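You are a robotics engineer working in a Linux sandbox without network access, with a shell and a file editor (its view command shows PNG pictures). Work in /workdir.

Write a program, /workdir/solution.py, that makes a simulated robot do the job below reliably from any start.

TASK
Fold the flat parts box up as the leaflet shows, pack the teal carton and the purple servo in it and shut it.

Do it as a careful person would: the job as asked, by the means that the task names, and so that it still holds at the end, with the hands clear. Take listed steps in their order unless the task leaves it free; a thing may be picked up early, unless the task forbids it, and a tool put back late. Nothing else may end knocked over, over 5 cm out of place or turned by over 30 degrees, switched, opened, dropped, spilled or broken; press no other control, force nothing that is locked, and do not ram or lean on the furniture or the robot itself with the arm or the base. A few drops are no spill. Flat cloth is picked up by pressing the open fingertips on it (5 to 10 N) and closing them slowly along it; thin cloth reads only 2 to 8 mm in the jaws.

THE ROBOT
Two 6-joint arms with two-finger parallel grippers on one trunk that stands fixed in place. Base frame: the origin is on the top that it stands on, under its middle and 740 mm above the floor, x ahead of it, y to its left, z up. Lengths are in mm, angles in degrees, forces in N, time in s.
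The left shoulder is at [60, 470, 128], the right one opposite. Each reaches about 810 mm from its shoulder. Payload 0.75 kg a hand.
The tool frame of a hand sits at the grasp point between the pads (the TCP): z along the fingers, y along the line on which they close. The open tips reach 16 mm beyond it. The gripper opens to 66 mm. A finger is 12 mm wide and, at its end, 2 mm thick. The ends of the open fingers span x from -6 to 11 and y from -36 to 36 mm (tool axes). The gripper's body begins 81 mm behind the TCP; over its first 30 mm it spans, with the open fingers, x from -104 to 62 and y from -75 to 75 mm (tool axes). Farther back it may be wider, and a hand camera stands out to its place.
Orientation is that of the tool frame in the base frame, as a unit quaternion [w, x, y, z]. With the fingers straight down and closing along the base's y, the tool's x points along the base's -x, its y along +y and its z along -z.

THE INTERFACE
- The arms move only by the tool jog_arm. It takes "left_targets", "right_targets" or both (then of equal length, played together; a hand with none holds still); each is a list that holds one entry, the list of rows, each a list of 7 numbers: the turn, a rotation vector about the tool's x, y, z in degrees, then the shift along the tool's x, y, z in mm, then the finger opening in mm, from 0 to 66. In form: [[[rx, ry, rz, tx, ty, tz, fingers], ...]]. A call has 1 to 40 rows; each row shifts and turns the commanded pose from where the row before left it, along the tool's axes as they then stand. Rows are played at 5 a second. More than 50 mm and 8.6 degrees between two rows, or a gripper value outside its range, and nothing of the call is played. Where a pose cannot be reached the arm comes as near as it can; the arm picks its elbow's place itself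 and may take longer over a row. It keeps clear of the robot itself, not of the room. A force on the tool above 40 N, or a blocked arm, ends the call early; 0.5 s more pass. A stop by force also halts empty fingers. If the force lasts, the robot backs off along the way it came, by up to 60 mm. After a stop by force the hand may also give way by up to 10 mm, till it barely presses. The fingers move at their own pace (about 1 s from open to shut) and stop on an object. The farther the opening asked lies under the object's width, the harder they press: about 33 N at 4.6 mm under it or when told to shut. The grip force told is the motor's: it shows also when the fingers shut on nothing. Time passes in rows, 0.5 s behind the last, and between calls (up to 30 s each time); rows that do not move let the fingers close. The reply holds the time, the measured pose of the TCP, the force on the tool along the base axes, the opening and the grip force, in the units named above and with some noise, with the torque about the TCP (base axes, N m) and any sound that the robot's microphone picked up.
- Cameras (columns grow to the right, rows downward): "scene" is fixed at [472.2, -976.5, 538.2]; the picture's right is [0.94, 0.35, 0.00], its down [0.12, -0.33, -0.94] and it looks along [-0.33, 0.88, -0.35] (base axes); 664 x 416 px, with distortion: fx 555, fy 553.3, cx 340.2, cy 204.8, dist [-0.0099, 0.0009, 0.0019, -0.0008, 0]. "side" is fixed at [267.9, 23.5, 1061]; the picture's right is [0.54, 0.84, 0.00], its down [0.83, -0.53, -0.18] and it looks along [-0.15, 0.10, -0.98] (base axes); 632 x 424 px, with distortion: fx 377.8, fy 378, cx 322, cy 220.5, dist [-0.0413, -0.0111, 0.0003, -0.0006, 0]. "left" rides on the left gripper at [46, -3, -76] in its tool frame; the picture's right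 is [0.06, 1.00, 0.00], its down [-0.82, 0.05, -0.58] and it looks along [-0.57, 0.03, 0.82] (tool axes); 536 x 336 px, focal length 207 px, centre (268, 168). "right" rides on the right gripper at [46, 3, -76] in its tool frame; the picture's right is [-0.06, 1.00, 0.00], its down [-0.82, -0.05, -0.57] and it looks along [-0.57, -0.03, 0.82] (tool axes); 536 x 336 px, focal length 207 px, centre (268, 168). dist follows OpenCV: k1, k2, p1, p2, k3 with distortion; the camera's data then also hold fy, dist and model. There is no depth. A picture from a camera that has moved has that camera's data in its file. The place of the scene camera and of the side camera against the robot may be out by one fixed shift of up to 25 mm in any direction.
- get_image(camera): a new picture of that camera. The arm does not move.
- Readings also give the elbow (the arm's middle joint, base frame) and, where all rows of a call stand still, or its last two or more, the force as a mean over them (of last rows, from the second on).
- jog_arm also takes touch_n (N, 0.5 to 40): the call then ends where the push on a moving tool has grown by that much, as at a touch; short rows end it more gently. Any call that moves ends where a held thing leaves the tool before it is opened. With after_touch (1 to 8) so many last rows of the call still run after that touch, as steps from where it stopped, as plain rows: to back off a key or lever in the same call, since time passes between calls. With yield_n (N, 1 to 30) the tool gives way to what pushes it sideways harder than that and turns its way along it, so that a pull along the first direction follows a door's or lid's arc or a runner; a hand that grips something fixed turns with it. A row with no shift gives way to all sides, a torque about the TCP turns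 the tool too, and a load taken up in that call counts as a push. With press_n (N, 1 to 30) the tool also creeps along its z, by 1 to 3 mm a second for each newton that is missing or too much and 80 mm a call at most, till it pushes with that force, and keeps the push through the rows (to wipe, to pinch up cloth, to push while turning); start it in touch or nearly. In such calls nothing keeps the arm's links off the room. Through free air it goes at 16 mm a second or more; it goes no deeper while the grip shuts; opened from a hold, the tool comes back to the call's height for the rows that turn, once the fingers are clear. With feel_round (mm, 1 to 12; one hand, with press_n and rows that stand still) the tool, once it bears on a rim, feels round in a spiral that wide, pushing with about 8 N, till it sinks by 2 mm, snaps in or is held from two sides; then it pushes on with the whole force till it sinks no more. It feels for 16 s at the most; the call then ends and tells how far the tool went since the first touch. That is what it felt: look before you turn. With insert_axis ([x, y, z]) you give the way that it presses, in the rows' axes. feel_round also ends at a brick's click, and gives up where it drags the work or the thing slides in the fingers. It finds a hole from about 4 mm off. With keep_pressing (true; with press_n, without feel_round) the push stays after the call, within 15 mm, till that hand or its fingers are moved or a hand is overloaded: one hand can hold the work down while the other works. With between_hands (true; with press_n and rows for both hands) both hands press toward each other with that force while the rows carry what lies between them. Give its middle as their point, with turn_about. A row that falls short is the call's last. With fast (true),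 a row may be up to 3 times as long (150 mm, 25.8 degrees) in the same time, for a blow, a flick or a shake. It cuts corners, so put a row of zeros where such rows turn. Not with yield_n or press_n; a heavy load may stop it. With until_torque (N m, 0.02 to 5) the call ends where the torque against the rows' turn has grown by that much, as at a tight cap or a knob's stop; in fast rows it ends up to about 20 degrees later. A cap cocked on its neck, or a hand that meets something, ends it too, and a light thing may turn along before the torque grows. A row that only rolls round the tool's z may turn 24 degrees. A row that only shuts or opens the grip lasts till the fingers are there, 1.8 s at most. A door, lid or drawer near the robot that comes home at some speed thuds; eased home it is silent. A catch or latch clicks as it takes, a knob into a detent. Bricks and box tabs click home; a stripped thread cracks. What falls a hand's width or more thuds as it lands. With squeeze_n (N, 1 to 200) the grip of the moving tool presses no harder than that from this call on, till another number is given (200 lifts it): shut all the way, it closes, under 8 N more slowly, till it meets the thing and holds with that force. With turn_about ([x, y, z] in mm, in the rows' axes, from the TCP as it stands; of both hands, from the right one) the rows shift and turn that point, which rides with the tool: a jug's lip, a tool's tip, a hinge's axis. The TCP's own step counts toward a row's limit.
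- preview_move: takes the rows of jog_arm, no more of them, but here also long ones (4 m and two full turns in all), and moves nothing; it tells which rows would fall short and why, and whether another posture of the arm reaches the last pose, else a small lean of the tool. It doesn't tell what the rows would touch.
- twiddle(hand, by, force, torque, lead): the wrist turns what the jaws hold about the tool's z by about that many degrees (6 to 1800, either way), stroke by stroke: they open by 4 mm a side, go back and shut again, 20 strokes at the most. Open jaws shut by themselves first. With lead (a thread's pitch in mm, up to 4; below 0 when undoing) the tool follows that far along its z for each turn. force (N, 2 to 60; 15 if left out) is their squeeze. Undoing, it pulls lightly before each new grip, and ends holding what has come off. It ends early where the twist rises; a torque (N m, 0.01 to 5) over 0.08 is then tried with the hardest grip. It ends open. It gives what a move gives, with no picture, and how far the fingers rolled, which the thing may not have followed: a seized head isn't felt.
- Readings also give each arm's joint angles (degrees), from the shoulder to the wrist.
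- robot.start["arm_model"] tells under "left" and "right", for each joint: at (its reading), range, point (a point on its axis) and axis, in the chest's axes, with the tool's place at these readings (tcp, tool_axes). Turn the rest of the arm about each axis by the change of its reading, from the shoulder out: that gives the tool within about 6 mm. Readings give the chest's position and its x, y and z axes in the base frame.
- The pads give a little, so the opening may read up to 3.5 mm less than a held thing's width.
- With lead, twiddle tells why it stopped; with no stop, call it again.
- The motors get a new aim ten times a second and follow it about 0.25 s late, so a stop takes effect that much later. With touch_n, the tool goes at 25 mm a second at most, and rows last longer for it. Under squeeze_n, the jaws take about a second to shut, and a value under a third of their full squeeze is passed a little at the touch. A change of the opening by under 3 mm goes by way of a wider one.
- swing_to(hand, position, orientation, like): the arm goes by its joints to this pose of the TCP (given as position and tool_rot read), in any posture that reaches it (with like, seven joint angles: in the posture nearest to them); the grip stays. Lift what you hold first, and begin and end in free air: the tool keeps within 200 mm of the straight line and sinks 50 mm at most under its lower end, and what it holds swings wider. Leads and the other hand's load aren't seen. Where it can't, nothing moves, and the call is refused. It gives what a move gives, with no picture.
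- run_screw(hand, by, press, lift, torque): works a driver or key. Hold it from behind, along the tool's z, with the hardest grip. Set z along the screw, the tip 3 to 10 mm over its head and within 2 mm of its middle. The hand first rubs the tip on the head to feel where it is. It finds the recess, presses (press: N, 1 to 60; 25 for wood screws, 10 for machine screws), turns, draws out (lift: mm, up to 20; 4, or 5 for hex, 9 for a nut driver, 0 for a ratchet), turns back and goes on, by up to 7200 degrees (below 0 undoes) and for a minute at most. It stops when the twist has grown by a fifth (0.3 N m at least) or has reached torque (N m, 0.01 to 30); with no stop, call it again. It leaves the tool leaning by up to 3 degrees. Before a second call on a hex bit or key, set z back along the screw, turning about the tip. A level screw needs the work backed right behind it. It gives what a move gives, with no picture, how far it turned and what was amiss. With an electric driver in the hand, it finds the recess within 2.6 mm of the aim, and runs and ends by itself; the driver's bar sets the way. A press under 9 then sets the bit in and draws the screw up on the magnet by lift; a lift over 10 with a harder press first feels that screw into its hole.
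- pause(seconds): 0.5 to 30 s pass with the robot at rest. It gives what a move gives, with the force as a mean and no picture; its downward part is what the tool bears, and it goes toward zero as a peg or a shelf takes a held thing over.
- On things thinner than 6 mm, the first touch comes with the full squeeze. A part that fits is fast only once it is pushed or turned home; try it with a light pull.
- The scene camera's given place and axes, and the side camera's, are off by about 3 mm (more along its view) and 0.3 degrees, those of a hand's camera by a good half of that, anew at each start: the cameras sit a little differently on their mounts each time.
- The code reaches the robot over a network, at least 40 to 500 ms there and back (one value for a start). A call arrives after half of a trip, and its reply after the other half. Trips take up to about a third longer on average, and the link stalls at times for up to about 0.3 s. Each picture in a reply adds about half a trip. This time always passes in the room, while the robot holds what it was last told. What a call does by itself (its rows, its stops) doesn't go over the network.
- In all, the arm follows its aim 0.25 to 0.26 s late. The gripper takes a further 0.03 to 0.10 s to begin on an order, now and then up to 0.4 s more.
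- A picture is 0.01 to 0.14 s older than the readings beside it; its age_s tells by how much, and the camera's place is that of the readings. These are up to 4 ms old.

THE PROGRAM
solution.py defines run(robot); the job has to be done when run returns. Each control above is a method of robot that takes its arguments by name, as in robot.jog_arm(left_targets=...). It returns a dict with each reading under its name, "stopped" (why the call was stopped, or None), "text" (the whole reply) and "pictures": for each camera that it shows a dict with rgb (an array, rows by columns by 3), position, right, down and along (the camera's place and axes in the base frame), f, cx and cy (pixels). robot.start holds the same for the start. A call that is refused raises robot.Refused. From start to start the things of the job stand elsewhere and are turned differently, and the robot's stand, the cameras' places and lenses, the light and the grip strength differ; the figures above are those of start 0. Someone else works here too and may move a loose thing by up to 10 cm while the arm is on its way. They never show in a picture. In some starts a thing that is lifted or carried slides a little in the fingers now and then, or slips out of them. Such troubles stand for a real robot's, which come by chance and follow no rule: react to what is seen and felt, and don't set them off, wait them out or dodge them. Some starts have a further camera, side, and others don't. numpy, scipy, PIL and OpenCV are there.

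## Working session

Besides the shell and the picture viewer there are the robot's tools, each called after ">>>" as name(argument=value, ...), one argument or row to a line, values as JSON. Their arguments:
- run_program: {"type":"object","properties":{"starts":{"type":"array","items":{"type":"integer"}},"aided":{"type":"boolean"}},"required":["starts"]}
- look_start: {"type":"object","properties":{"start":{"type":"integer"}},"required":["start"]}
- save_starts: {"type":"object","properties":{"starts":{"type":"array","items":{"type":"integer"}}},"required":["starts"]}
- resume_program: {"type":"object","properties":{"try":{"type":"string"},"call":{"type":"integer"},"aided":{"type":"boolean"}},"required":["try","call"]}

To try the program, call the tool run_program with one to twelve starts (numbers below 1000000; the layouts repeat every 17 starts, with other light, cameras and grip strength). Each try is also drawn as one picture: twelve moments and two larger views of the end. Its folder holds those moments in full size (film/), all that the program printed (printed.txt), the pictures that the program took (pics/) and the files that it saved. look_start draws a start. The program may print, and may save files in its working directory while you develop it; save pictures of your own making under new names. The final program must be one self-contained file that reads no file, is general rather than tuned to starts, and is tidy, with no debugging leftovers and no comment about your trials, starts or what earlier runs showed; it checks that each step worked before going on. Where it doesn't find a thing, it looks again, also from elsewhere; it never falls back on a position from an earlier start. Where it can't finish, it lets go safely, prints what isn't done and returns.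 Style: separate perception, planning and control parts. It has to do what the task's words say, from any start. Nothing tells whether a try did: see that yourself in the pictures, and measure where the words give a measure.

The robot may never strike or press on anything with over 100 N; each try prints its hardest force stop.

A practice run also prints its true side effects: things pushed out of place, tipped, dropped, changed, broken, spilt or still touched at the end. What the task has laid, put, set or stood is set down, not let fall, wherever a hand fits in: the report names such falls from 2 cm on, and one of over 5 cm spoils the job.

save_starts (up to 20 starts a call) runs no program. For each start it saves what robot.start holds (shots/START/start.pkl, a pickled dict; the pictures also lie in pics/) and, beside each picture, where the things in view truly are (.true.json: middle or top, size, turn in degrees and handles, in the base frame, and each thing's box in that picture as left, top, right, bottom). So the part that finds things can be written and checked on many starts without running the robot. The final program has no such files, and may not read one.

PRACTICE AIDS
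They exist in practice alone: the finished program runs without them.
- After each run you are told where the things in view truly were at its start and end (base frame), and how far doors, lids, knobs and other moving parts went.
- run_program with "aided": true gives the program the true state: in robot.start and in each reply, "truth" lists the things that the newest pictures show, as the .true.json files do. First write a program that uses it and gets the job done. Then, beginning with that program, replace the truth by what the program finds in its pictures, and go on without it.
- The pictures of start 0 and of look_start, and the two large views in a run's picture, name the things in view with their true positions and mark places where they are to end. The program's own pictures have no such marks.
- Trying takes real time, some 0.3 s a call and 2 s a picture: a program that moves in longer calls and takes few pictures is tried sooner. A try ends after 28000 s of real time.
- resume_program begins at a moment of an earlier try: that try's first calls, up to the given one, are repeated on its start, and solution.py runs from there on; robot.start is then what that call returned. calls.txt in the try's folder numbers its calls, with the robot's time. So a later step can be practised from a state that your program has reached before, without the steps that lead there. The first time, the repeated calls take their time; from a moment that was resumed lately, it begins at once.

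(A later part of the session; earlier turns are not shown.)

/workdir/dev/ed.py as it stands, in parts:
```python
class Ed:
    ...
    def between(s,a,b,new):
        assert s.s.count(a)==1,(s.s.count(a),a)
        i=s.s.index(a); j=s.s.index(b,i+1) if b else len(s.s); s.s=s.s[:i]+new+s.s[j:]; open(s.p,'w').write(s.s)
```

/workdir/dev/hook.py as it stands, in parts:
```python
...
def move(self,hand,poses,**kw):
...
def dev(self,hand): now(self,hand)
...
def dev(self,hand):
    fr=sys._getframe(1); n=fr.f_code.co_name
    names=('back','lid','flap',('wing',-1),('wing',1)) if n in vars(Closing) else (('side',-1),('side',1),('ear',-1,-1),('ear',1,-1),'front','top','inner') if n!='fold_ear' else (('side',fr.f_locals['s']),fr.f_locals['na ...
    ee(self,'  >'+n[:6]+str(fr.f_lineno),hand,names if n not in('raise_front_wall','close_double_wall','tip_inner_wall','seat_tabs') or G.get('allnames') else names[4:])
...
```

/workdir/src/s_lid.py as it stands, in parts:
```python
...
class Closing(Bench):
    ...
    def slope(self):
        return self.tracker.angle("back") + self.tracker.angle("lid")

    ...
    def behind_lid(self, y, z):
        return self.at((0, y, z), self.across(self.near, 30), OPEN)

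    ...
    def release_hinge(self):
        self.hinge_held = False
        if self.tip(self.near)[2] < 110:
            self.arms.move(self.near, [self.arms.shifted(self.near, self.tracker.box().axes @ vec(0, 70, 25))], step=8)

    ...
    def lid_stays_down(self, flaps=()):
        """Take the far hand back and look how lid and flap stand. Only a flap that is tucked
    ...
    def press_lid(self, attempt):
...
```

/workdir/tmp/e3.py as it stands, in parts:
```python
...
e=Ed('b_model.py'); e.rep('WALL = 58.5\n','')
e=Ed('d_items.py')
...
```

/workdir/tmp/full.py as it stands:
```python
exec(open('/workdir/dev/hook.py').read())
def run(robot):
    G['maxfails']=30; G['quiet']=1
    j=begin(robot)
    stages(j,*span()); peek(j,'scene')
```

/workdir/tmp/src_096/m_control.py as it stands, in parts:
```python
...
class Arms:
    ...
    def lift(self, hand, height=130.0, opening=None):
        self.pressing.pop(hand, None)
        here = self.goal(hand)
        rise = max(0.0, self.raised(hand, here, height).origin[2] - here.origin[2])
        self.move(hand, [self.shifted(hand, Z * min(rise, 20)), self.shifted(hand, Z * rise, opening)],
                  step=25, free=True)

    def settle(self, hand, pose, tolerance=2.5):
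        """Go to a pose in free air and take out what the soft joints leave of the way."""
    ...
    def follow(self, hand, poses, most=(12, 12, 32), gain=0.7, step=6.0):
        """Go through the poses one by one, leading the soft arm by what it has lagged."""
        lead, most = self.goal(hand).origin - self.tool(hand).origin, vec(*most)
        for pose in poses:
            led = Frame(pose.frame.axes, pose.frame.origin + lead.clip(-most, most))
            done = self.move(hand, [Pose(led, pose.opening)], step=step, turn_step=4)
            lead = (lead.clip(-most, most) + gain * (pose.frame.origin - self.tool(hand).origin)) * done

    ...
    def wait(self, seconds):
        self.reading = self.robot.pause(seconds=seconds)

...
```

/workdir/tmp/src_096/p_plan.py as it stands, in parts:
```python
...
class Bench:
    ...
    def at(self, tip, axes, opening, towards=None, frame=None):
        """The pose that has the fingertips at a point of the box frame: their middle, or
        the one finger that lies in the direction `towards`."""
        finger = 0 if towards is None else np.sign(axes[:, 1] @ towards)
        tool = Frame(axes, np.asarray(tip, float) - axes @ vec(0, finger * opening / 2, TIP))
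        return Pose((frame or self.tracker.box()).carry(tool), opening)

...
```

View /workdir/tmp/m.png

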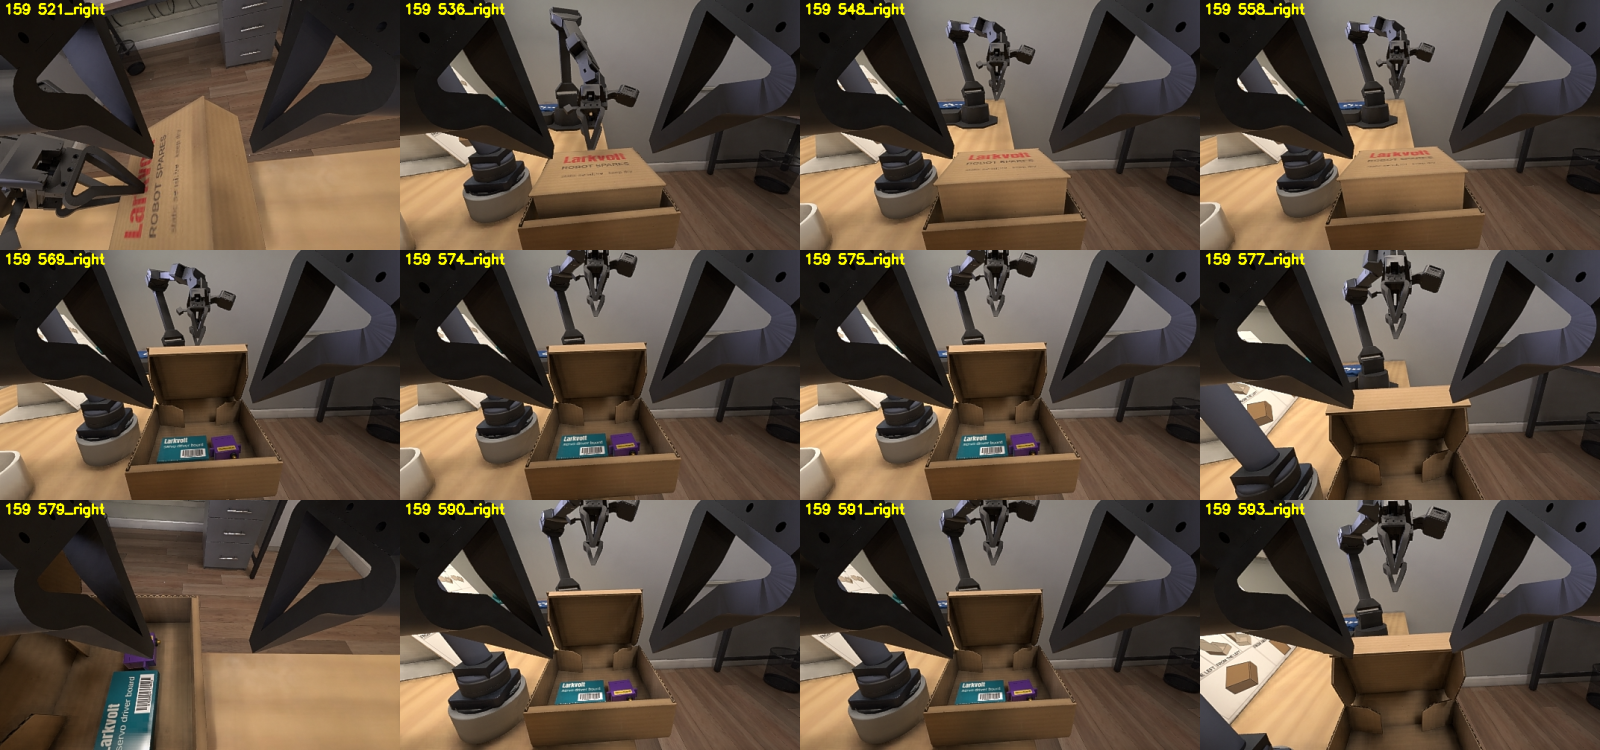

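```bash
cd /workdir && python3 - <<'E'
exec(open('dev/ed.py').read()); e=Ed('s_lid.py')
e.between('''    def press_lid(self, attempt):''','''        if self.lid_stays_down():
            return self.slope() > 176''','''    def press_lid(self, attempt):
        """Press the lid home, drawing it a little forward so that the flap stays at the wall."""
        hand, arms = self.far, self.arms
        axes = self.axes(hand, 0, -25)
        arms.settle(hand, self.at((0, -54, 125), axes, 36), tolerance=4)
        arms.follow(hand, [self.at((0, y, z), axes, 36) for y, z in ((-54, 90), (-55, 78), (-57, 68), (-59, 62 - 2 * attempt))],
                    most=(6, 6, 32), step=5)
        self.dev(hand)
        arms.wait(2)
        arms.lift(hand, 115)
        self.release_hinge()
        arms.move(self.near, [self.behind_lid(215, 170)], step=20, free=True)
''')
E
sed -n '/def press_lid/,$p' src/s_lid.py; cat dev/ed.py; grep -n heard dev/hook.py | head -3; grep -h -i "click" runs/095_start14[56]/log.txt | cut -c1-150
```

```text
    def press_lid(self, attempt):
        """Press the lid home, drawing it a little forward so that the flap stays at the wall."""
        hand, arms = self.far, self.arms
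        axes = self.axes(hand, 0, -25)
        arms.settle(hand, self.at((0, -54, 125), axes, 36), tolerance=4)
        arms.follow(hand, [self.at((0, y, z), axes, 36) for y, z in ((-54, 90), (-55, 78), (-57, 68), (-59, 62 - 2 * attempt))],
                    most=(6, 6, 32), step=5)
        self.dev(hand)
        arms.wait(2)
        arms.lift(hand, 115)
        self.release_hinge()
        arms.move(self.near, [self.behind_lid(215, 170)], step=20, free=True)
        if self.lid_stays_down():
            return self.slope() > 176 - attempt / 2
        self.lower_lid(anew=True)
        self.tuck_flap()
        return False

    def shut_lid(self):
        self.insist(self.far, "the lid is not shut", self.press_lid, attempts=4)
        self.dev(self.far)
class Ed:
    def __init__(s,name): s.p='/workdir/src/'+name; s.s=open(s.p).read()
    def rep(s,a,b):
        assert s.s.count(a)==1,(s.s.count(a),a); s.s=s.s.replace(a,b); open(s.p,'w').write(s.s)
    def between(s,a,b,new):
        assert s.s.count(a)==1,(s.s.count(a),a)
        i=s.s.index(a); j=s.s.index(b,i+1) if b else len(s.s); s.s=s.s[:i]+new+s.s[j:]; open(s.p,'w').write(s.s)
14:                if any(w in l.lower() for w in('sound','click','heard','thud')): log('   SOUND',l[:100])
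   SOUND heard: click, click
#405 pinch_double_wall1763 F (3 -78 17) lag(3 -1 -1) F(2 -16 -0) g9   heard: click, click
   SOUND heard: click, click
#302 pinch_double_wall1763 F (0 -80 15) lag(0 -2 -3) F(3 -20 0) g8   heard: click, click
```

```bash
cd /workdir && cp tmp/full.py solution.py; python3 -c "exec(open('dev/hook.py').read())"; rm -f log.txt; W=170 N=120 dev/C 095_start145 fold_sides | sed '/== fold_back_ears/,$d' | cut -c1-150
```

```text
# 095_start145
== fold_sides call 26 t46
 holds left 7 (2 -6 12)
 holds left 7 (2 -4 13)
 slid (85 -39) rest (1 2) lead (-4 -6 -2) (6 8 2)
 L11r LOST 4/124 (137 -197 180) T(105 -189 159)
 squared (110 -187 156) T(105 -189 159)
 holds left 7 (1 -1 12)
 slid (69 -27) rest (1 1) lead (-5 -6 -2) (7 9 3)
 !62 stopped in row 2 (right hand): the force on the tool passed 
 holds left 7 (0 1 10)
#65 press_towards940 N (-72 109 4) lag(-0 0 0) F(-1 -0 2) g66 q(70 -22 155 -8 47 13) 
 squared (115 -188 161) T(112 -191 162)
 holds left 7 (1 -3 12)
 slid (55 -20) rest (-2 -3) lead (3 -6 -3) (-4 5 8)
 squared (122 -191 166) T(118 -193 164)
 slid (23 3) rest (-5 1) lead (6 9 -3) (4 -16 8)
 holds left 7 (-4 11 11)
 holds left 25 (3 -1 25)
 holds left 7 (-1 2 11)
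 slid (45 -15) rest (-1 -1) lead (4 -4 -4) (-7 -1 7)
 squared (152 -194 169) T(143 -195 165)
 holds left 7 (-0 0 10)
 slid (37 -11) rest (1 -3) lead (6 -5 -4) (-10 -2 8)
 squared (159 -195 172) T(148 -194 167)
 holds left 7 (2 -3 12)
 slid (27 -7) rest (6 1) lead (5 0 -5) (-12 -13 32)
 squared (165 -195 174) T(153 -194 169)
 slid (-20 7) rest (1 -1) lead (-25 3 -2) (9 -10 11)
 holds left 7 (-1 11 12)
 holds left 25 (3 2 25)
 picked 25
 L27r 23/56 (137 -200 171) T(124 -197 168)
 L28r 21/59 (132 -201 169) T(117 -199 165)
 swung (47 143) (1 -17 36)
 >fold_s1541 t235 front=0 top=0 inner=0 (-43 -32 35) F(-5 16 36) g24/0 lean(-25 18) T(117 -200 2 165 0)
 L29r 18/59 (126 -201 170) T(107 -198 167)
 L30r 18/45 (125 -200 169) T(107 -198 167)
 L31r 27/77 (124 -201 169) T(107 -198 167)
 holds left 7 (1 1 11)
 L32r 59/154 (123 -201 169) T(107 -200 167)
 slid (34 -10) rest (-2 -1) lead (-8 -12 -0) (8 8 8)
 !189 stopped in row 3 (right hand): the force on the tool passed 
 holds left 7 (0 2 10)
#192 press_towards940 N (-36 106 5) lag(-0 0 -0) F(-0 -5 1) g66 q(74 -23 156 -6 45 8) 
 L33r 45/137 (131 -204 172) T(112 -203 169)
 squared (131 -204 172) T(112 -203 169)
 holds left 7 (0 2 12)
 L34r 57/157 (131 -204 172) T(112 -203 169)
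 slid (26 -7) rest (1 -3) lead (6 -6 -4) (-11 -1 19)
 squared (135 -205 173) T(114 -203 169)
 holds left 7 (1 -2 12)
 slid (22 -5) rest (8 -3) lead (2 -4 -4) (-3 -2 27)
 squared (137 -206 174) T(114 -203 169)
 slid (8 18) rest (1 -2) lead (23 8 -4) (-7 4 10)
 holds left 7 (-2 2 11)
 holds left 25 (1 -1 26)
 picked 29
 L39r 24/52 (159 -191 175) T(134 -196 172) tilt1
 L40r 23/56 (159 -193 175) T(136 -197 172)
 swung (47 148) (-7 -12 31)
 >fold_s1541 t363 front=0 top=0 inner=0 (40 -34 31) F(6 13 31) g25/0 lean(25 17) T(137 -197 2 172 0)
 L41r 25/65 (164 -195 177) T(137 -197 172)
 L42r 39/103 (159 -196 175) T(137 -197 172)
```

>>> run_program(
  starts=[165,166,167,168,169,171],
  aided=true,
)

```text
start 165: the program ran to its end; ended at 269 s after 204 calls; force stops 0; side effects: post box is still touched; picture: runs/097_start165/film.png
truly, at the start (base frame, mm): flat parts box middle [150.0, -128.0, 2.0], turned 172.0 degrees; teal carton middle [18.0, 239.0, 8.0], turned 15.0 degrees; flat parts box inside top [150.0, -130.0, 3.0], turned 172.0 degrees; purple servo middle [119.0, 213.0, 10.0], turned -28.0 degrees; box leaflet middle [475.0, -232.0, 133.0], turned -89.0 degrees; flat parts box left side middle [270.0, -146.0, 2.0], turned to 0.0 degrees (shut 90.0, open 0.0); flat parts box left front ear middle [285.0, -40.0, 2.0], turned to -0.0 degrees (shut 90.0, open 0.0); red t-shirt middle [337.0, 247.0, 40.0]; flat parts box left back ear middle [254.0, -253.0, 2.0], turned to 0.0 degrees (shut 90.0, open 0.0); white basket middle [325.0, 265.0, 30.0], turned -90.0 degrees; flat parts box front wall middle [167.0, -19.0, 2.0], turned to -0.0 degrees (shut 90.0, open 0.0); flat parts box wall top middle [171.0, 13.0, 2.0], turned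 to -0.0 degrees (shut 90.0, open 0.0); flat parts box inner wall middle [176.0, 45.0, 2.0], turned to -0.0 degrees (shut 90.0, open 0.0); flat parts box back wall middle [134.0, -238.0, 2.0], turned to -0.0 degrees (shut 90.0, open 0.0); flat parts box left lid wing middle [226.0, -362.0, 2.0], turned to 0.0 degrees (shut 90.0, open 0.0); flat parts box right side middle [31.0, -111.0, 2.0], turned to -0.0 degrees (shut 90.0, open 0.0)
truly, at the end (base frame, mm): flat parts box middle [134.0, -174.0, 2.0], turned 172.0 degrees; teal carton middle [18.0, 239.0, 8.0], turned 15.0 degrees; flat parts box inside top [133.0, -176.0, 3.0], turned 172.0 degrees; purple servo middle [119.0, 213.0, 10.0], turned -28.0 degrees; flat parts box front wall middle [149.0, -64.0, 2.0], turned to 0.1 degrees (shut 90.0, open 0.0); flat parts box right side middle [14.0, -157.0, 2.0], turned to 0.2 degrees (shut 90.0, open 0.0); flat parts box wall top middle [154.0, -32.0, 2.0], turned to -0.0 degrees (shut 90.0, open 0.0); flat parts box right front ear middle [29.0, -51.0, 2.0], turned to 0.2 degrees (shut 90.0, open 0.0); flat parts box inner wall middle [158.0, -1.0, 2.0], turned to -0.0 degrees (shut 90.0, open 0.0); flat parts box left front ear middle [255.0, -90.0, 32.0], turned to -41.3 degrees (shut 90.0, open 0.0); flat parts box left side middle [222.0, -186.0, 31.0], turned to 94.7 degrees (shut 90.0, open 0.0); flat parts box right back ear middle [-1.0, -264.0, 2.0], turned to 0.0 degrees (shut 90.0, open 0.0); flat parts box back wall middle [118.0, -284.0, 2.0], turned to -0.0 degrees (shut 90.0, open 0.0); flat parts box left back ear middle [227.0, -288.0, 32.0], turned to -41.2 degrees (shut 90.0, open 0.0); flat parts box right lid wing middle [-6.0, -376.0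, 2.0], turned to 0.2 degrees (shut 90.0, open 0.0); flat parts box lid middle [103.0, -388.0, 2.0], turned to -0.0 degrees (shut 90.0, open 0.0)
truly, parts that move: flat parts box left side turns from 90 (shut) to 0 (open) degrees: 0 at the start, 0 to 159.6 on the way, 94.7 at the end; flat parts box left front ear turns from 90 (shut) to 0 (open) degrees: -0 at the start, -73.6 to -0 on the way, -41.3 at the end; flat parts box left back ear turns from 90 (shut) to 0 (open) degrees: 0 at the start, -73.6 to 0.2 on the way, -41.2 at the end; flat parts box front wall turns from 90 (shut) to 0 (open) degrees: -0 at the start, -0 to 0.3 on the way, 0.1 at the end; flat parts box wall top turns from 90 (shut) to 0 (open) degrees: -0 at the start, -0 to -0 on the way, -0 at the end; flat parts box inner wall turns from 90 (shut) to 0 (open) degrees: -0 at the start, -0 to -0 on the way, -0 at the end; flat parts box back wall turns from 90 (shut) to 0 (open) degrees: -0 at the start, -0.3 to 0.1 on the way, -0 at the end; flat parts box left lid wing turns from 90 (shut) to 0 (open) degrees: 0 at the start, 0 to 0.1 on the way, 0.1 at the end

start 166: the program ran to its end; ended at 977 s after 679 calls; force stops 2, the hardest at 46 N; side effects: none; picture: runs/097_start166/film.png
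truly, at the start (base frame, mm): flat parts box middle [115.0, -226.0, 2.0], turned 172.0 degrees; teal carton middle [33.0, 198.0, 8.0], turned 1.0 degrees; flat parts box inside top [114.0, -228.0, 3.0], turned 172.0 degrees; purple servo middle [134.0, 230.0, 10.0], turned -148.0 degrees; flat parts box left front ear middle [249.0, -136.0, 2.0], turned to -0.0 degrees (shut 90.0, open 0.0); flat parts box inner wall middle [139.0, -53.0, 2.0], turned to -0.0 degrees (shut 90.0, open 0.0); box leaflet middle [423.0, -190.0, 133.0], turned -92.0 degrees; flat parts box wall top middle [134.0, -85.0, 2.0], turned to -0.0 degrees (shut 90.0, open 0.0); red t-shirt middle [337.0, 247.0, 40.0]; flat parts box front wall middle [130.0, -117.0, 2.0], turned to -0.0 degrees (shut 90.0, open 0.0); white basket middle [325.0, 265.0, 30.0], turned -90.0 degrees; flat parts box left side middle [234.0, -243.0, 2.0], turned to 0.0 degrees (shut 90.0, open 0.0); flat parts box left back ear middle [219.0, -350.0, 2.0], turned to 0.0 degrees (shut 90.0, open 0.0); flat parts box right front ear middle [10.0, -103.0, 2.0], turned to -0.0 degrees (shut 90.0, open 0.0); flat parts box left lid wing middle [193.0, -459.0, 2.0], turned to 0.0 degrees (shut 90.0, open 0.0); flat parts box back wall middle [100.0, -336.0, 2.0], turned to -0.0 degrees (shut 90.0, open 0.0)
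truly, at the end (base frame, mm): flat parts box middle [191.0, 6.0, 2.0], turned 173.0 degrees; teal carton middle [159.0, 23.0, 11.0], turned 84.0 degrees; flat parts box inside top [191.0, 4.0, 3.0], turned 173.0 degrees; purple servo middle [223.0, 10.0, 13.0], turned -5.0 degrees; flat parts box wall top middle [201.0, 84.0, 60.0], turned to 81.9 degrees (shut 90.0, open 0.0); flat parts box front wall middle [201.0, 87.0, 31.0], turned to 89.6 degrees (shut 90.0, open 0.0); flat parts box lid flap middle [200.0, 76.0, 35.0], turned to 87.8 degrees (shut 90.0, open 0.0); flat parts box inner wall middle [201.0, 80.0, 32.0], turned to 97.3 degrees (shut 90.0, open 0.0); flat parts box left front ear middle [262.0, 76.0, 30.0], turned to 89.6 degrees (shut 90.0, open 0.0); flat parts box right front ear middle [139.0, 92.0, 31.0], turned to 89.6 degrees (shut 90.0, open 0.0); flat parts box lid middle [191.0, -1.0, 60.0], turned to 92.1 degrees (shut 90.0, open 0.0); flat parts box back wall middle [181.0, -76.0, 31.0], turned to 87.9 degrees (shut 90.0, open 0.0); flat parts box right back ear middle [120.0, -64.0, 31.0], turned to 89.7 degrees (shut 90.0, open 0.0); flat parts box left back ear middle [243.0, -79.0, 30.0], turned to 89.5 degrees (shut 90.0, open 0.0); flat parts box left lid wing middle [273.0, -8.0, 38.0], turned to 102.2 degrees (shut 90.0, open 0.0); red t-shirt middle [338.0, 251.0, 39.0]
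truly, parts that move: flat parts box left front ear turns from 90 (shut) to 0 (open) degrees: -0 at the start, -78.8 to 156.8 on the way, 89.6 at the end; flat parts box inner wall turns from 90 (shut) to 0 (open) degrees: -0 at the start, -0 to 109 on the way, 97.3 at the end; flat parts box wall top turns from 90 (shut) to 0 (open) degrees: -0 at the start, -0 to 98.1 on the way, 81.9 at the end; flat parts box front wall turns from 90 (shut) to 0 (open) degrees: -0 at the start, -0 to 90.9 on the way, 89.6 at the end; flat parts box left side turns from 90 (shut) to 0 (open) degrees: 0 at the start, 0 to 161.9 on the way, 91.2 at the end; flat parts box left back ear turns from 90 (shut) to 0 (open) degrees: 0 at the start, -78.8 to 160.1 on the way, 89.5 at the end; flat parts box right front ear turns from 90 (shut) to 0 (open) degrees: -0 at the start, -48 to 151.5 on the way, 89.6 at the end; flat parts box left lid wing turns from 90 (shut) to 0 (open) degrees: 0 at the start, 0 to 172 on the way, 102.2 at the end

start 167: the program ran to its end; ended at 1013 s after 546 calls; force stops 0; side effects: none; picture: runs/097_start167/film.png
truly, at the start (base frame, mm): flat parts box middle [39.0, 161.0, 2.0], turned -5.0 degrees; teal carton middle [147.0, -150.0, 8.0], turned -164.0 degrees; flat parts box inside top [39.0, 163.0, 3.0], turned -5.0 degrees; purple servo middle [22.0, -170.0, 10.0], turned 24.0 degrees; flat parts box right back ear middle [168.0, 258.0, 2.0], turned to 0.0 degrees (shut 90.0, open 0.0); flat parts box right lid wing middle [166.0, 371.0, 2.0], turned to 0.0 degrees (shut 90.0, open 0.0); flat parts box right side middle [159.0, 151.0, 2.0], turned to -0.0 degrees (shut 90.0, open 0.0); flat parts box lid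 middle [57.0, 376.0, 2.0], turned to 0.0 degrees (shut 90.0, open 0.0); flat parts box back wall middle [48.0, 271.0, 2.0], turned to -0.0 degrees (shut 90.0, open 0.0); flat parts box right front ear middle [150.0, 44.0, 2.0], turned to -0.0 degrees (shut 90.0, open 0.0)
truly, at the end (base frame, mm): flat parts box middle [180.0, -3.0, 2.0], turned 5.0 degrees; teal carton middle [147.0, -6.0, 11.0], turned -82.0 degrees; flat parts box inside top [180.0, -1.0, 3.0], turned 5.0 degrees; purple servo middle [217.0, -11.0, 13.0], turned -84.0 degrees; flat parts box wall top middle [187.0, -81.0, 60.0], turned to 80.6 degrees (shut 90.0, open 0.0); flat parts box lid flap middle [186.0, -72.0, 41.0], turned to 89.5 degrees (shut 90.0, open 0.0); flat parts box front wall middle [187.0, -84.0, 31.0], turned to 89.6 degrees (shut 90.0, open 0.0); flat parts box inner wall middle [187.0, -77.0, 32.0], turned to 98.6 degrees (shut 90.0, open 0.0); flat parts box left front ear middle [125.0, -86.0, 31.0], turned to 89.6 degrees (shut 90.0, open 0.0); flat parts box right front ear middle [248.0, -75.0, 30.0], turned to 89.6 degrees (shut 90.0, open 0.0); flat parts box lid middle [179.0, 5.0, 63.0], turned to 90.0 degrees (shut 90.0, open 0.0); flat parts box back wall middle [172.0, 80.0, 31.0], turned to 87.7 degrees (shut 90.0, open 0.0); flat parts box right back ear middle [234.0, 81.0, 30.0], turned to 89.5 degrees (shut 90.0, open 0.0); flat parts box left back ear middle [110.0, 70.0, 31.0], turned to 89.6 degrees (shut 90.0, open 0.0); flat parts box left lid wing middle [95.0, -7.0, 40.0], turned to 95.6 degrees (shut 90.0, open 0.0); flat parts box right lid wing middle [262.0, 8.0, 41.0], turned to 101.4 degrees (shut 90.0, open 0.0)
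truly, parts that move: flat parts box right back ear turns from 90 (shut) to 0 (open) degrees: 0 at the start, -78.3 to 156.9 on the way, 89.5 at the end; flat parts box right lid wing turns from 90 (shut) to 0 (open) degrees: 0 at the start, 0 to 171.3 on the way, 101.4 at the end; flat parts box right side turns from 90 (shut) to 0 (open) degrees: -0 at the start, -0 to 161 on the way, 91.1 at the end; flat parts box lid turns from 90 (shut) to 0 (open) degrees: 0 at the start, -1 to 91.9 on the way, 90 at the end; flat parts box back wall turns from 90 (shut) to 0 (open) degrees: -0 at the start, -3.7 to 90.6 on the way, 87.7 at the end; flat parts box right front ear turns from 90 (shut) to 0 (open) degrees: -0 at the start, -78.3 to 159.4 on the way, 89.6 at the end; flat parts box left back ear turns from 90 (shut) to 0 (open) degrees: 0 at the start, -54.9 to 172 on the way, 89.6 at the end; flat parts box front wall turns from 90 (shut) to 0 (open) degrees: -0 at the start, -0.1 to 90.9 on the way, 89.6 at the end

start 168: the program ran to its end; ended at 1099 s after 593 calls; force stops 0; side effects: post box is still touched; post box flap is still touched; post box roll is still touched; picture: runs/097_start168/film.png
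truly, at the start (base frame, mm): flat parts box middle [136.0, -226.0, 2.0], turned 178.0 degrees; teal carton middle [133.0, 76.0, 8.0], turned 170.0 degrees; flat parts box inside top [136.0, -227.0, 3.0], turned 178.0 degrees; purple servo middle [107.0, 202.0, 10.0], turned 166.0 degrees; box leaflet middle [420.0, -307.0, 133.0], turned -88.0 degrees; red t-shirt middle [337.0, 247.0, 40.0]; flat parts box left side middle [256.0, -230.0, 2.0], turned to 0.0 degrees (shut 90.0, open 0.0); flat parts box left back ear middle [253.0, -337.0, 2.0], turned to 0.0 degrees (shut 90.0, open 0.0); flat parts box left front ear middle [260.0, -122.0, 2.0], turned to -0.0 degrees (shut 90.0, open 0.0); white basket middle [325.0, 265.0, 30.0], turned -90.0 degrees; flat parts box inner wall middle [141.0, -51.0, 2.0], turned to -0.0 degrees (shut 90.0, open 0.0); flat parts box wall top middle [140.0, -83.0, 2.0], turned to -0.0 degrees (shut 90.0, open 0.0); flat parts box left lid wing middle [238.0, -449.0, 2.0], turned to 0.0 degrees (shut 90.0, open 0.0); flat parts box front wall middle [139.0, -115.0, 2.0], turned to -0.0 degrees (shut 90.0, open 0.0); flat parts box back wall middle [132.0, -336.0, 2.0], turned to -0.0 degrees (shut 90.0, open 0.0); flat parts box lid middle [129.0, -442.0, 2.0], turned to 0.0 degrees (shut 90.0, open 0.0)
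truly, at the end (base frame, mm): flat parts box middle [167.0, -5.0, 3.0], turned 176.0 degrees; teal carton middle [137.0, 17.0, 12.0], turned 84.0 degrees; flat parts box inside top [167.0, -7.0, 5.0], turned 176.0 degrees; purple servo middle [198.0, 17.0, 14.0], turned 171.0 degrees; flat parts box lid flap middle [152.0, -224.0, 164.0], turned to 91.8 degrees (shut 90.0, open 0.0); flat parts box inner wall middle [172.0, 70.0, 32.0], turned to 93.8 degrees (shut 90.0, open 0.0); flat parts box front wall middle [173.0, 77.0, 31.0], turned to 89.4 degrees (shut 90.0, open 0.0); flat parts box left front ear middle [234.0, 69.0, 30.0], turned to 89.6 degrees (shut 90.0, open 0.0); flat parts box wall top middle [173.0, 74.0, 60.0], turned to 85.5 degrees (shut 90.0, open 0.0); flat parts box left side middle [258.0, -11.0, 32.0], turned to 91.1 degrees (shut 90.0, open 0.0); flat parts box right front ear middle [110.0, 78.0, 31.0], turned to 89.6 degrees (shut 90.0, open 0.0); flat parts box lid middle [154.0, -187.0, 94.0], turned to 6.1 degrees (shut 90.0, open 0.0); flat parts box right side middle [75.0, 2.0, 32.0], turned to 89.0 degrees (shut 90.0, open 0.0); flat parts box left back ear middle [223.0, -84.0, 33.0], turned to 95.4 degrees (shut 90.0, open 0.0); flat parts box left lid wing middle [238.0, -180.0, 112.0], turned to 100.4 degrees (shut 90.0, open 0.0); flat parts box right lid wing middle [71.0, -168.0, 112.0], turned to 97.3 degrees (shut 90.0, open 0.0)
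truly, parts that move: flat parts box left side turns from 90 (shut) to 0 (open) degrees: 0 at the start, 0 to 160.2 on the way, 91.1 at the end; flat parts box left back ear turns from 90 (shut) to 0 (open) degrees: 0 at the start, -75.5 to 172 on the way, 95.4 at the end; flat parts box left front ear turns from 90 (shut) to 0 (open) degrees: -0 at the start, -75.5 to 157.6 on the way, 89.6 at the end; flat parts box inner wall turns from 90 (shut) to 0 (open) degrees: -0 at the start, -0 to 109.6 on the way, 93.8 at the end; flat parts box wall top turns from 90 (shut) to 0 (open) degrees: -0 at the start, -0 to 93.4 on the way, 85.5 at the end; flat parts box left lid wing turns from 90 (shut) to 0 (open) degrees: 0 at the start, -0.8 to 169.7 on the way, 100.4 at the end; flat parts box front wall turns from 90 (shut) to 0 (open) degrees: -0 at the start, -0 to 90.6 on the way, 89.4 at the end; flat parts box back wall turns from 90 (shut) to 0 (open) degrees: -0 at the start, -3.3 to 89.6 on the way, 37 at the end

start 169: the program ran to its end; ended at 946 s after 530 calls; force stops 1, the hardest at 40 N; side effects: none; picture: runs/097_start169/film.png
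truly, at the start (base frame, mm): flat parts box middle [117.0, -163.0, 2.0], turned -179.0 degrees; teal carton middle [146.0, 144.0, 8.0], turned -62.0 degrees; flat parts box inside top [117.0, -165.0, 3.0], turned -179.0 degrees; purple servo middle [2.0, 213.0, 10.0], turned 125.0 degrees; box leaflet middle [458.0, -215.0, 133.0], turned -110.0 degrees; red t-shirt middle [337.0, 247.0, 40.0]; flat parts box left side middle [238.0, -162.0, 2.0], turned to 0.0 degrees (shut 90.0, open 0.0); flat parts box left front ear middle [236.0, -55.0, 2.0], turned to -0.0 degrees (shut 90.0, open 0.0); white basket middle [325.0, 265.0, 30.0], turned -90.0 degrees; flat parts box left back ear middle [239.0, -270.0, 2.0], turned to 0.0 degrees (shut 90.0, open 0.0); flat parts box front wall middle [116.0, -53.0, 2.0], turned to -0.0 degrees (shut 90.0, open 0.0); flat parts box wall top middle [116.0, -20.0, 2.0], turned to -0.0 degrees (shut 90.0, open 0.0); flat parts box back wall middle [118.0, -274.0, 2.0], turned to -0.0 degrees (shut 90.0, open 0.0); flat parts box inner wall middle [115.0, 12.0, 2.0], turned to -0.0 degrees (shut 90.0, open 0.0); flat parts box left lid wing middle [229.0, -382.0, 2.0], turned to 0.0 degrees (shut 90.0, open 0.0); flat parts box lid middle [120.0, -380.0, 2.0], turned to 0.0 degrees (shut 90.0, open 0.0)
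truly, at the end (base frame, mm): flat parts box middle [148.0, 12.0, 2.0], turned 175.0 degrees; teal carton middle [117.0, 33.0, 11.0], turned -96.0 degrees; flat parts box inside top [148.0, 10.0, 3.0], turned 175.0 degrees; purple servo middle [181.0, 13.0, 13.0], turned 171.0 degrees; flat parts box wall top middle [155.0, 90.0, 60.0], turned to 80.9 degrees (shut 90.0, open 0.0); flat parts box lid flap middle [155.0, 82.0, 34.0], turned to 87.4 degrees (shut 90.0, open 0.0); flat parts box front wall middle [156.0, 93.0, 31.0], turned to 89.6 degrees (shut 90.0, open 0.0); flat parts box inner wall middle [155.0, 86.0, 32.0], turned to 98.3 degrees (shut 90.0, open 0.0); flat parts box right front ear middle [94.0, 95.0, 30.0], turned to 89.6 degrees (shut 90.0, open 0.0); flat parts box left front ear middle [217.0, 84.0, 30.0], turned to 89.6 degrees (shut 90.0, open 0.0); flat parts box lid middle [147.0, 5.0, 59.0], turned to 92.4 degrees (shut 90.0, open 0.0); flat parts box right lid wing middle [65.0, 16.0, 37.0], turned to 100.4 degrees (shut 90.0, open 0.0); flat parts box left lid wing middle [232.0, 0.0, 37.0], turned to 96.0 degrees (shut 90.0, open 0.0); flat parts box right side middle [57.0, 20.0, 31.0], turned to 90.2 degrees (shut 90.0, open 0.0); flat parts box left side middle [239.0, 3.0, 31.0], turned to 91.1 degrees (shut 90.0, open 0.0); flat parts box back wall middle [140.0, -71.0, 31.0], turned to 87.9 degrees (shut 90.0, open 0.0)
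truly, parts that move: flat parts box left side turns from 90 (shut) to 0 (open) degrees: 0 at the start, 0 to 161.6 on the way, 91.1 at the end; flat parts box left front ear turns from 90 (shut) to 0 (open) degrees: -0 at the start, -78.8 to 162.9 on the way, 89.6 at the end; flat parts box left back ear turns from 90 (shut) to 0 (open) degrees: 0 at the start, -78.9 to 159 on the way, 89.5 at the end; flat parts box front wall turns from 90 (shut) to 0 (open) degrees: -0 at the start, -0 to 90.7 on the way, 89.6 at the end; flat parts box wall top turns from 90 (shut) to 0 (open) degrees: -0 at the start, -0 to 97.4 on the way, 80.9 at the end; flat parts box back wall turns from 90 (shut) to 0 (open) degrees: -0 at the start, -3.3 to 90.6 on the way, 87.9 at the end; flat parts box inner wall turns from 90 (shut) to 0 (open) degrees: -0 at the start, -0 to 109.9 on the way, 98.3 at the end; flat parts box left lid wing turns from 90 (shut) to 0 (open) degrees: 0 at the start, 0 to 171.8 on the way, 96 at the end

start 171: the program ran to its end; ended at 977 s after 605 calls; force stops 3, the hardest at 48 N; side effects: none; picture: runs/097_start171/film.png
truly, at the start (base frame, mm): flat parts box middle [151.0, -194.0, 2.0], turned 153.0 degrees; teal carton middle [103.0, 222.0, 8.0], turned -6.0 degrees; flat parts box inside top [150.0, -195.0, 3.0], turned 153.0 degrees; purple servo middle [7.0, 257.0, 10.0], turned 93.0 degrees; box leaflet middle [451.0, -183.0, 133.0], turned -107.0 degrees; flat parts box inner wall middle [231.0, -38.0, 2.0], turned to -0.0 degrees (shut 90.0, open 0.0); flat parts box left front ear middle [307.0, -153.0, 2.0], turned to -0.0 degrees (shut 90.0, open 0.0); flat parts box left side middle [258.0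, -249.0, 2.0], turned to 0.0 degrees (shut 90.0, open 0.0); flat parts box wall top middle [216.0, -66.0, 2.0], turned to -0.0 degrees (shut 90.0, open 0.0); flat parts box front wall middle [201.0, -95.0, 2.0], turned to -0.0 degrees (shut 90.0, open 0.0); red t-shirt middle [337.0, 297.0, 40.0]; flat parts box left back ear middle [209.0, -344.0, 2.0], turned to 0.0 degrees (shut 90.0, open 0.0); white basket middle [325.0, 315.0, 30.0], turned -90.0 degrees; flat parts box right front ear middle [93.0, -43.0, 2.0], turned to -0.0 degrees (shut 90.0, open 0.0); flat parts box back wall middle [100.0, -292.0, 2.0], turned to -0.0 degrees (shut 90.0, open 0.0); flat parts box right side middle [43.0, -138.0, 2.0], turned to -0.0 degrees (shut 90.0, open 0.0)
truly, at the end (base frame, mm): flat parts box middle [173.0, -32.0, 2.0], turned -178.0 degrees; teal carton middle [140.0, -18.0, 11.0], turned -89.0 degrees; flat parts box inside top [173.0, -33.0, 3.0], turned -178.0 degrees; purple servo middle [203.0, -30.0, 13.0], turned -177.0 degrees; flat parts box lid middle [179.0, -186.0, 108.0], turned to 32.7 degrees (shut 90.0, open 0.0); flat parts box lid flap middle [181.0, -223.0, 202.0], turned to -2.3 degrees (shut 90.0, open 0.0); flat parts box back wall middle [177.0, -136.0, 19.0], turned to 36.7 degrees (shut 90.0, open 0.0); flat parts box right back ear middle [114.0, -111.0, 31.0], turned to 92.1 degrees (shut 90.0, open 0.0); flat parts box right lid wing middle [95.0, -170.0, 119.0], turned to 100.2 degrees (shut 90.0, open 0.0); flat parts box left back ear middle [237.0, -107.0, 30.0], turned to 90.5 degrees (shut 90.0, open 0.0); flat parts box left lid wing middle [261.0, -164.0, 119.0], turned to 101.6 degrees (shut 90.0, open 0.0); flat parts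 box right side middle [81.0, -35.0, 31.0], turned to 89.8 degrees (shut 90.0, open 0.0); flat parts box left side middle [264.0, -28.0, 31.0], turned to 91.2 degrees (shut 90.0, open 0.0); flat parts box inner wall middle [170.0, 43.0, 32.0], turned to 96.4 degrees (shut 90.0, open 0.0); flat parts box wall top middle [170.0, 47.0, 60.0], turned to 82.8 degrees (shut 90.0, open 0.0); flat parts box front wall middle [169.0, 50.0, 31.0], turned to 89.6 degrees (shut 90.0, open 0.0)
truly, parts that move: flat parts box inner wall turns from 90 (shut) to 0 (open) degrees: -0 at the start, -0 to 108.9 on the way, 96.4 at the end; flat parts box left front ear turns from 90 (shut) to 0 (open) degrees: -0 at the start, -78.8 to 157 on the way, 89.6 at the end; flat parts box left side turns from 90 (shut) to 0 (open) degrees: 0 at the start, 0 to 161.6 on the way, 91.2 at the end; flat parts box wall top turns from 90 (shut) to 0 (open) degrees: -0 at the start, -0 to 97.6 on the way, 82.8 at the end; flat parts box front wall turns from 90 (shut) to 0 (open) degrees: -0 at the start, -0 to 90.5 on the way, 89.6 at the end; flat parts box left back ear turns from 90 (shut) to 0 (open) degrees: 0 at the start, -78.9 to 164.8 on the way, 90.5 at the end; flat parts box right front ear turns from 90 (shut) to 0 (open) degrees: -0 at the start, -70.4 to 153.9 on the way, 89.6 at the end; flat parts box back wall turns from 90 (shut) to 0 (open) degrees: -0 at the start, -2.9 to 88.5 on the way, 36.7 at the end
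```

```bash
cd /workdir && dev/O 097; W=170 N=120 dev/C 097_start165 fold_sides | cut -c1-150
```

```text
097_start165 t0 t7 t12
  SNAG the right hand was held up on its way
  SNAG the right hand was held up on its way
  SNAG the right hand was held up on its way
  SNAG the right hand was held up on its way
  SNAG the right hand was held up on its way
UNFINISHED a side does not stand: the right hand was held up on its way
097_start166 t0 t7 t12 t329 t367 t425 t466 t482 t526 t571 t617 t803 t860 t907 t931 t958 t976
097_start167 t0 t8 t20 t292 t339 t422 t473 t493 t554 t608 t662 t788 t860 t919 t951 t986 t1010
097_start168 t0 t8 t46 t262 t305 t451 t503 t523 t585 t639 t692 t821 t892
  SNAG the left hand was held up on its way
  SNAG the flap is not in the fingers
  SNAG the flap is not in the fingers
  SNAG the flap is not in the fingers
UNFINISHED the lid does not rise: the flap is not in the fingers
097_start169 t0 t7 t17 t180 t223 t295 t344 t363 t425 t476 t527 t740 t804 t858 t888 t922 t944
097_start171 t0 t7 t12 t309 t346 t417 t462 t480 t532 t581 t630 t750 t812
  SNAG the flap is not in the fingers
  SNAG the flap is not in the fingers
  SNAG the flap is not in the fingers
  SNAG the flap is not in the fingers
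UNFINISHED the lid's flap is not folded: the flap is not in the fingers
# 097_start165
== fold_sides call 5 t12
 slid (-15 -40) rest (-2 -1) lead (-4 -6 -2) (3 10 7)
 holds left 7 (1 -2 12)
 holds left 7 (1 -1 13)
 slid (13 -3) rest (3 1) lead (-6 -5 -2) (4 4 1)
 squared (140 -178 177) T(139 -165 174)
 holds left 25 (0 2 26)
 picked 27
 L8r 23/57 (132 -185 173) T(130 -173 171)
 L9r 25/63 (130 -186 172) T(126 -175 169)
 swung (48 151) (0 -8 26)
 >fold_s1544 t95 front=0 top=0 inner=-0 (-39 -34 30) F(-1 8 26) g25/0 lean(-25 17) T(126 -175 2 169 0)
 L10r 23/64 (130 -186 172) T(126 -175 169)
 L11r 20/63 (129 -186 171) T(126 -175 169)
 L12r 36/80 (129 -186 171) T(126 -175 169)
 L13r 21/56 (133 -185 170) T(126 -175 169)
 holds left 7 (-2 2 12)
 L14r 62/162 (132 -184 169) T(126 -171 169)
 slid (33 -9) rest (3 -1) lead (-3 -3 -3) (3 2 2)
 squared (134 -183 171) T(126 -170 169)
 holds left 7 (-1 -2 12)
 slid (30 -8) rest (1 -1) lead (2 -3 -4) (-4 -4 19)
 squared (140 -182 174) T(132 -168 171)
 holds left 7 (-0 -1 12)
 slid (20 -4) rest (8 0) lead (8 -2 -5) (-13 -13 20)
 squared (141 -182 175) T(132 -168 171)
 holds left 25 (1 4 25)
#126 hover1070 N (123 -34 46) lag(0 0 0) F(-1 1 5) g66 q(101 8 113 -7 64 20) right hand out of reach, approached as far as the arm can: row 4 (row 4: 
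#128 pick_up_edge1463 N (125 -30 18) lag(0 0 0) F(0 -1 5) g66 q(100 11 115 -8 59 20) right hand out of reach, approached as far as the arm can: row 2 
#129 pick_up_edge1464 N (125 -30 18) lag(0 0 0) F(0 0 6) g66 q(100 11 115 -8 59 20) right hand out of reach, approached as far as the arm can: row 1 (
 picked 0
#136 pick_up_edge1464 N (123 -29 12) lag(0 0 0) F(-0 -2 6) g66 q(100 11 116 -8 58 20) right hand out of reach, approached as far as the arm can: row 1
 picked 0
#141 pick_up_edge1463 N (124 -31 19) lag(0 0 0) F(1 -1 5) g66 q(100 11 115 -8 59 19) right hand out of reach, approached as far as the arm can: row 2 
#142 pick_up_edge1464 N (124 -31 19) lag(0 0 0) F(1 -1 4) g66 q(100 11 115 -8 59 19) right hand out of reach, approached as far as the arm can: row 1 
 picked 0
#147 pick_up_edge1463 N (124 -31 23) lag(0 0 0) F(1 -1 5) g66 q(100 11 115 -8 60 20) right hand out of reach, approached as far as the arm can: row 2 
 SNAG the right hand was held up on its way
#152 pick_up_edge1463 N (124 -31 19) lag(0 0 0) F(0 -1 6) g66 q(100 10 116 -8 59 20) right hand out of reach, approached as far as the arm can: row 1 
#153 pick_up_edge1464 N (124 -31 18) lag(0 0 0) F(-0 -0 5) g66 q(100 11 116 -8 59 20) right hand out of reach, approached as far as the arm can: row 1
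 picked 0
#158 pick_up_edge1463 N (125 -31 27) lag(0 0 0) F(-1 1 5) g66 q(100 10 114 -9 61 20) right hand out of reach, approached as far as the arm can: row 2 
 SNAG the right hand was held up on its way
#163 pick_up_edge1463 N (124 -30 19) lag(0 0 0) F(0 -1 4) g66 q(100 10 116 -8 59 19) right hand out of reach, approached as far as the arm can: row 2 
#164 pick_up_edge1464 N (123 -30 19) lag(0 0 0) F(-0 -0 4) g66 q(100 11 116 -8 59 19) right hand out of reach, approached as far as the arm can: row 1
 picked 0
#169 pick_up_edge1463 N (125 -32 24) lag(0 0 0) F(0 0 6) g66 q(100 10 115 -8 60 20) right hand out of reach, approached as far as the arm can: row 2 (
 SNAG the right hand was held up on its way
#174 pick_up_edge1463 N (124 -31 19) lag(0 0 0) F(-0 -0 6) g66 q(100 11 116 -8 59 20) right hand out of reach, approached as far as the arm can: row 1
#175 pick_up_edge1464 N (124 -31 18) lag(0 0 0) F(-0 -0 6) g66 q(100 11 116 -8 59 20) right hand out of reach, approached as far as the arm can: row 1
 picked 0
#180 pick_up_edge1463 N (124 -31 23) lag(0 0 0) F(1 -0 5) g66 q(100 10 116 -9 59 20) right hand out of reach, approached as far as the arm can: row 2 
 SNAG the right hand was held up on its way
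#185 pick_up_edge1463 N (124 -30 19) lag(0 0 0) F(0 0 6) g66 q(100 10 116 -8 59 20) right hand out of reach, approached as far as the arm can: row 2 (
#186 pick_up_edge1464 N (124 -30 19) lag(0 0 0) F(-0 -0 5) g66 q(100 10 116 -8 58 20) right hand out of reach, approached as far as the arm can: row 1
 picked 0
#191 pick_up_edge1463 N (124 -31 19) lag(0 0 0) F(2 0 5) g66 q(100 10 116 -8 59 20) right hand out of reach, approached as far as the arm can: row 2 (
#192 pick_up_edge1464 N (124 -31 18) lag(0 0 0) F(-0 -0 6) g66 q(100 11 116 -8 58 20) right hand out of reach, approached as far as the arm can: row 1
 picked 0
#197 pick_up_edge1463 N (125 -31 20) lag(0 0 0) F(-0 -1 6) g66 q(100 10 116 -9 59 20) right hand out of reach, approached as far as the arm can: row 2
#198 pick_up_edge1464 N (125 -31 20) lag(0 0 0) F(1 -0 5) g66 q(100 10 116 -9 59 20) right hand out of reach, approached as far as the arm can: row 1 
 picked 0
#203 pick_up_edge1463 N (125 -32 23) lag(0 0 0) F(0 -0 6) g66 q(100 10 116 -9 59 20) right hand out of reach, approached as far as the arm can: row 2 
 SNAG the right hand was held up on its way
UNFINISHED a side does not stand: the right hand was held up on its way
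 peek scene ('(134 -174 2 172)', 0)
```

```bash
cd /workdir && dev/K 097_start171 bend_flap 40; dev/K 097_start168 bend_flap 70
```

```text
# 097_start171
 ba29 b39 l37 f-2 (2 146 40) F(4 6 3) g35/0 L51) T(173 -33 2 -178 0)
 tw68 b40 l33 f-2 (1 159 198) F(-0 4 6) g66/0 L-35) T(173 -32 2 -178 0)
 tw71 b40 l33 f-2 (3 135 195) F(-5 26 5) g0/26 L-33) T(173 -32 2 -178 0)
 SNAG the flap is not in the fingers
 C73l (172 -33 183) T(173 -32 -178) b40/38 l33/41
 su76 l33 f-2 (-2 -39 216) F(2 -9 -2) g66/0 L-39) T(173 -32 2 -178 0)
 ba29 b40 l33 f-2 (1 146 39) F(3 5 2) g35/0 L51) T(173 -32 2 -178 0)
 tw68 b38 l34 f-2 (-1 166 200) F(1 -2 4) g66/0 L-40) T(173 -32 2 -178 0)
 tw71 b38 l34 f-2 (3 135 193) F(-4 22 4) g0/25 L-38) T(173 -32 2 -178 0)
 SNAG the flap is not in the fingers
 C79l (171 -37 183) T(173 -32 -178) b38/38 l34/41
 su76 l34 f-2 (-1 -39 214) F(0 -4 -0) g66/0 L-39) T(173 -32 2 -178 0)
 ba29 b38 l34 f-2 (1 145 41) F(3 5 3) g36/0 L51) T(173 -32 2 -178 0)
 tw68 b37 l33 f-2 (0 167 194) F(4 -20 -4) g66/0 L-39) T(173 -32 2 -178 0)
 tw71 b37 l33 f-2 (4 134 198) F(-5 24 4) g0/26 L-38) T(173 -32 2 -178 0)
 SNAG the flap is not in the fingers
 C85l (171 -38 183) T(173 -32 -178) b38/38 l33/41
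 su76 l33 f-2 (-1 -40 215) F(1 -9 -2) g65/0 L-39) T(173 -32 2 -178 0)
 ba29 b38 l33 f-2 (3 148 39) F(5 6 3) g36/0 L51) T(173 -32 2 -178 0)
 tw68 b37 l33 f-2 (2 170 195) F(3 -19 -5) g65/0 L-39) T(173 -32 2 -178 0)
 tw71 b37 l33 f-2 (0 135 197) F(-4 24 3) g0/24 L-38) T(173 -32 2 -178 0)
 SNAG the flap is not in the fingers
# 097_start168
 ba29 b49 l44 f2 (0 138 48) F(4 8 0) g35/0 L51) T(175 -30 2 -179 0)
 tw68 b45 l33 f1 (1 161 208) F(3 -12 -1) g66/0 L-39) T(176 -18 2 -179 0)
 tw71 b38 l42 f48 (3 127 202) F(-6 23 4) g2/32 L-37) T(173 -11 2 -179 0)
 tw75 b38 l5 f142 (-6 158 192) F(1 -12 8) g2/32 L-78) T(174 2 18 178 11)
 C73l (165 9 180) T(166 8 -180) b-99/43 l6/43
 su76 l6 f78 (-2 -38 216) F(2 -7 -2) g65/0 L-38) T(166 8 2 -180 0)
 fe51 l6 f78 (1 -78 27) F(-0 1 6) g9/32 L3) T(166 1 2 180 0)
 C77l (176 -23 178) T(172 -28 178) b-99/41 l6/43
 C79l (173 -23 177) T(172 -28 178) b-99/49 l6/-5
 su76 l6 f78 (-3 -36 215) F(4 -9 -3) g65/0 L-38) T(172 -28 2 178 0)
 st42 l5 f84 (2 240 171) F(-0 0 2) g0/22 L24) T(172 -27 4 178 2)
 SNAG the flap is not in the fingers
 C83l (178 -15 176) T(170 -19 177) b-99/46 l5/-5
 su76 l5 f85 (1 -35 208) F(3 -9 -4) g65/0 L-38) T(170 -19 2 177 0)
 st42 l3 f85 (2 245 159) F(-1 1 1) g0/24 L24) T(169 -17 4 177 2)
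 SNAG the flap is not in the fingers
 C88l (176 -4 175) T(168 -8 176) b-99/45 l4/-5
 su76 l4 f85 (1 -35 205) F(3 -9 -4) g66/0 L-38) T(168 -8 2 176 0)
 st42 l3 f85 (0 250 155) F(-1 -3 3) g0/26 L25) T(167 -5 3 176 1)
 SNAG the flap is not in the fingers
```

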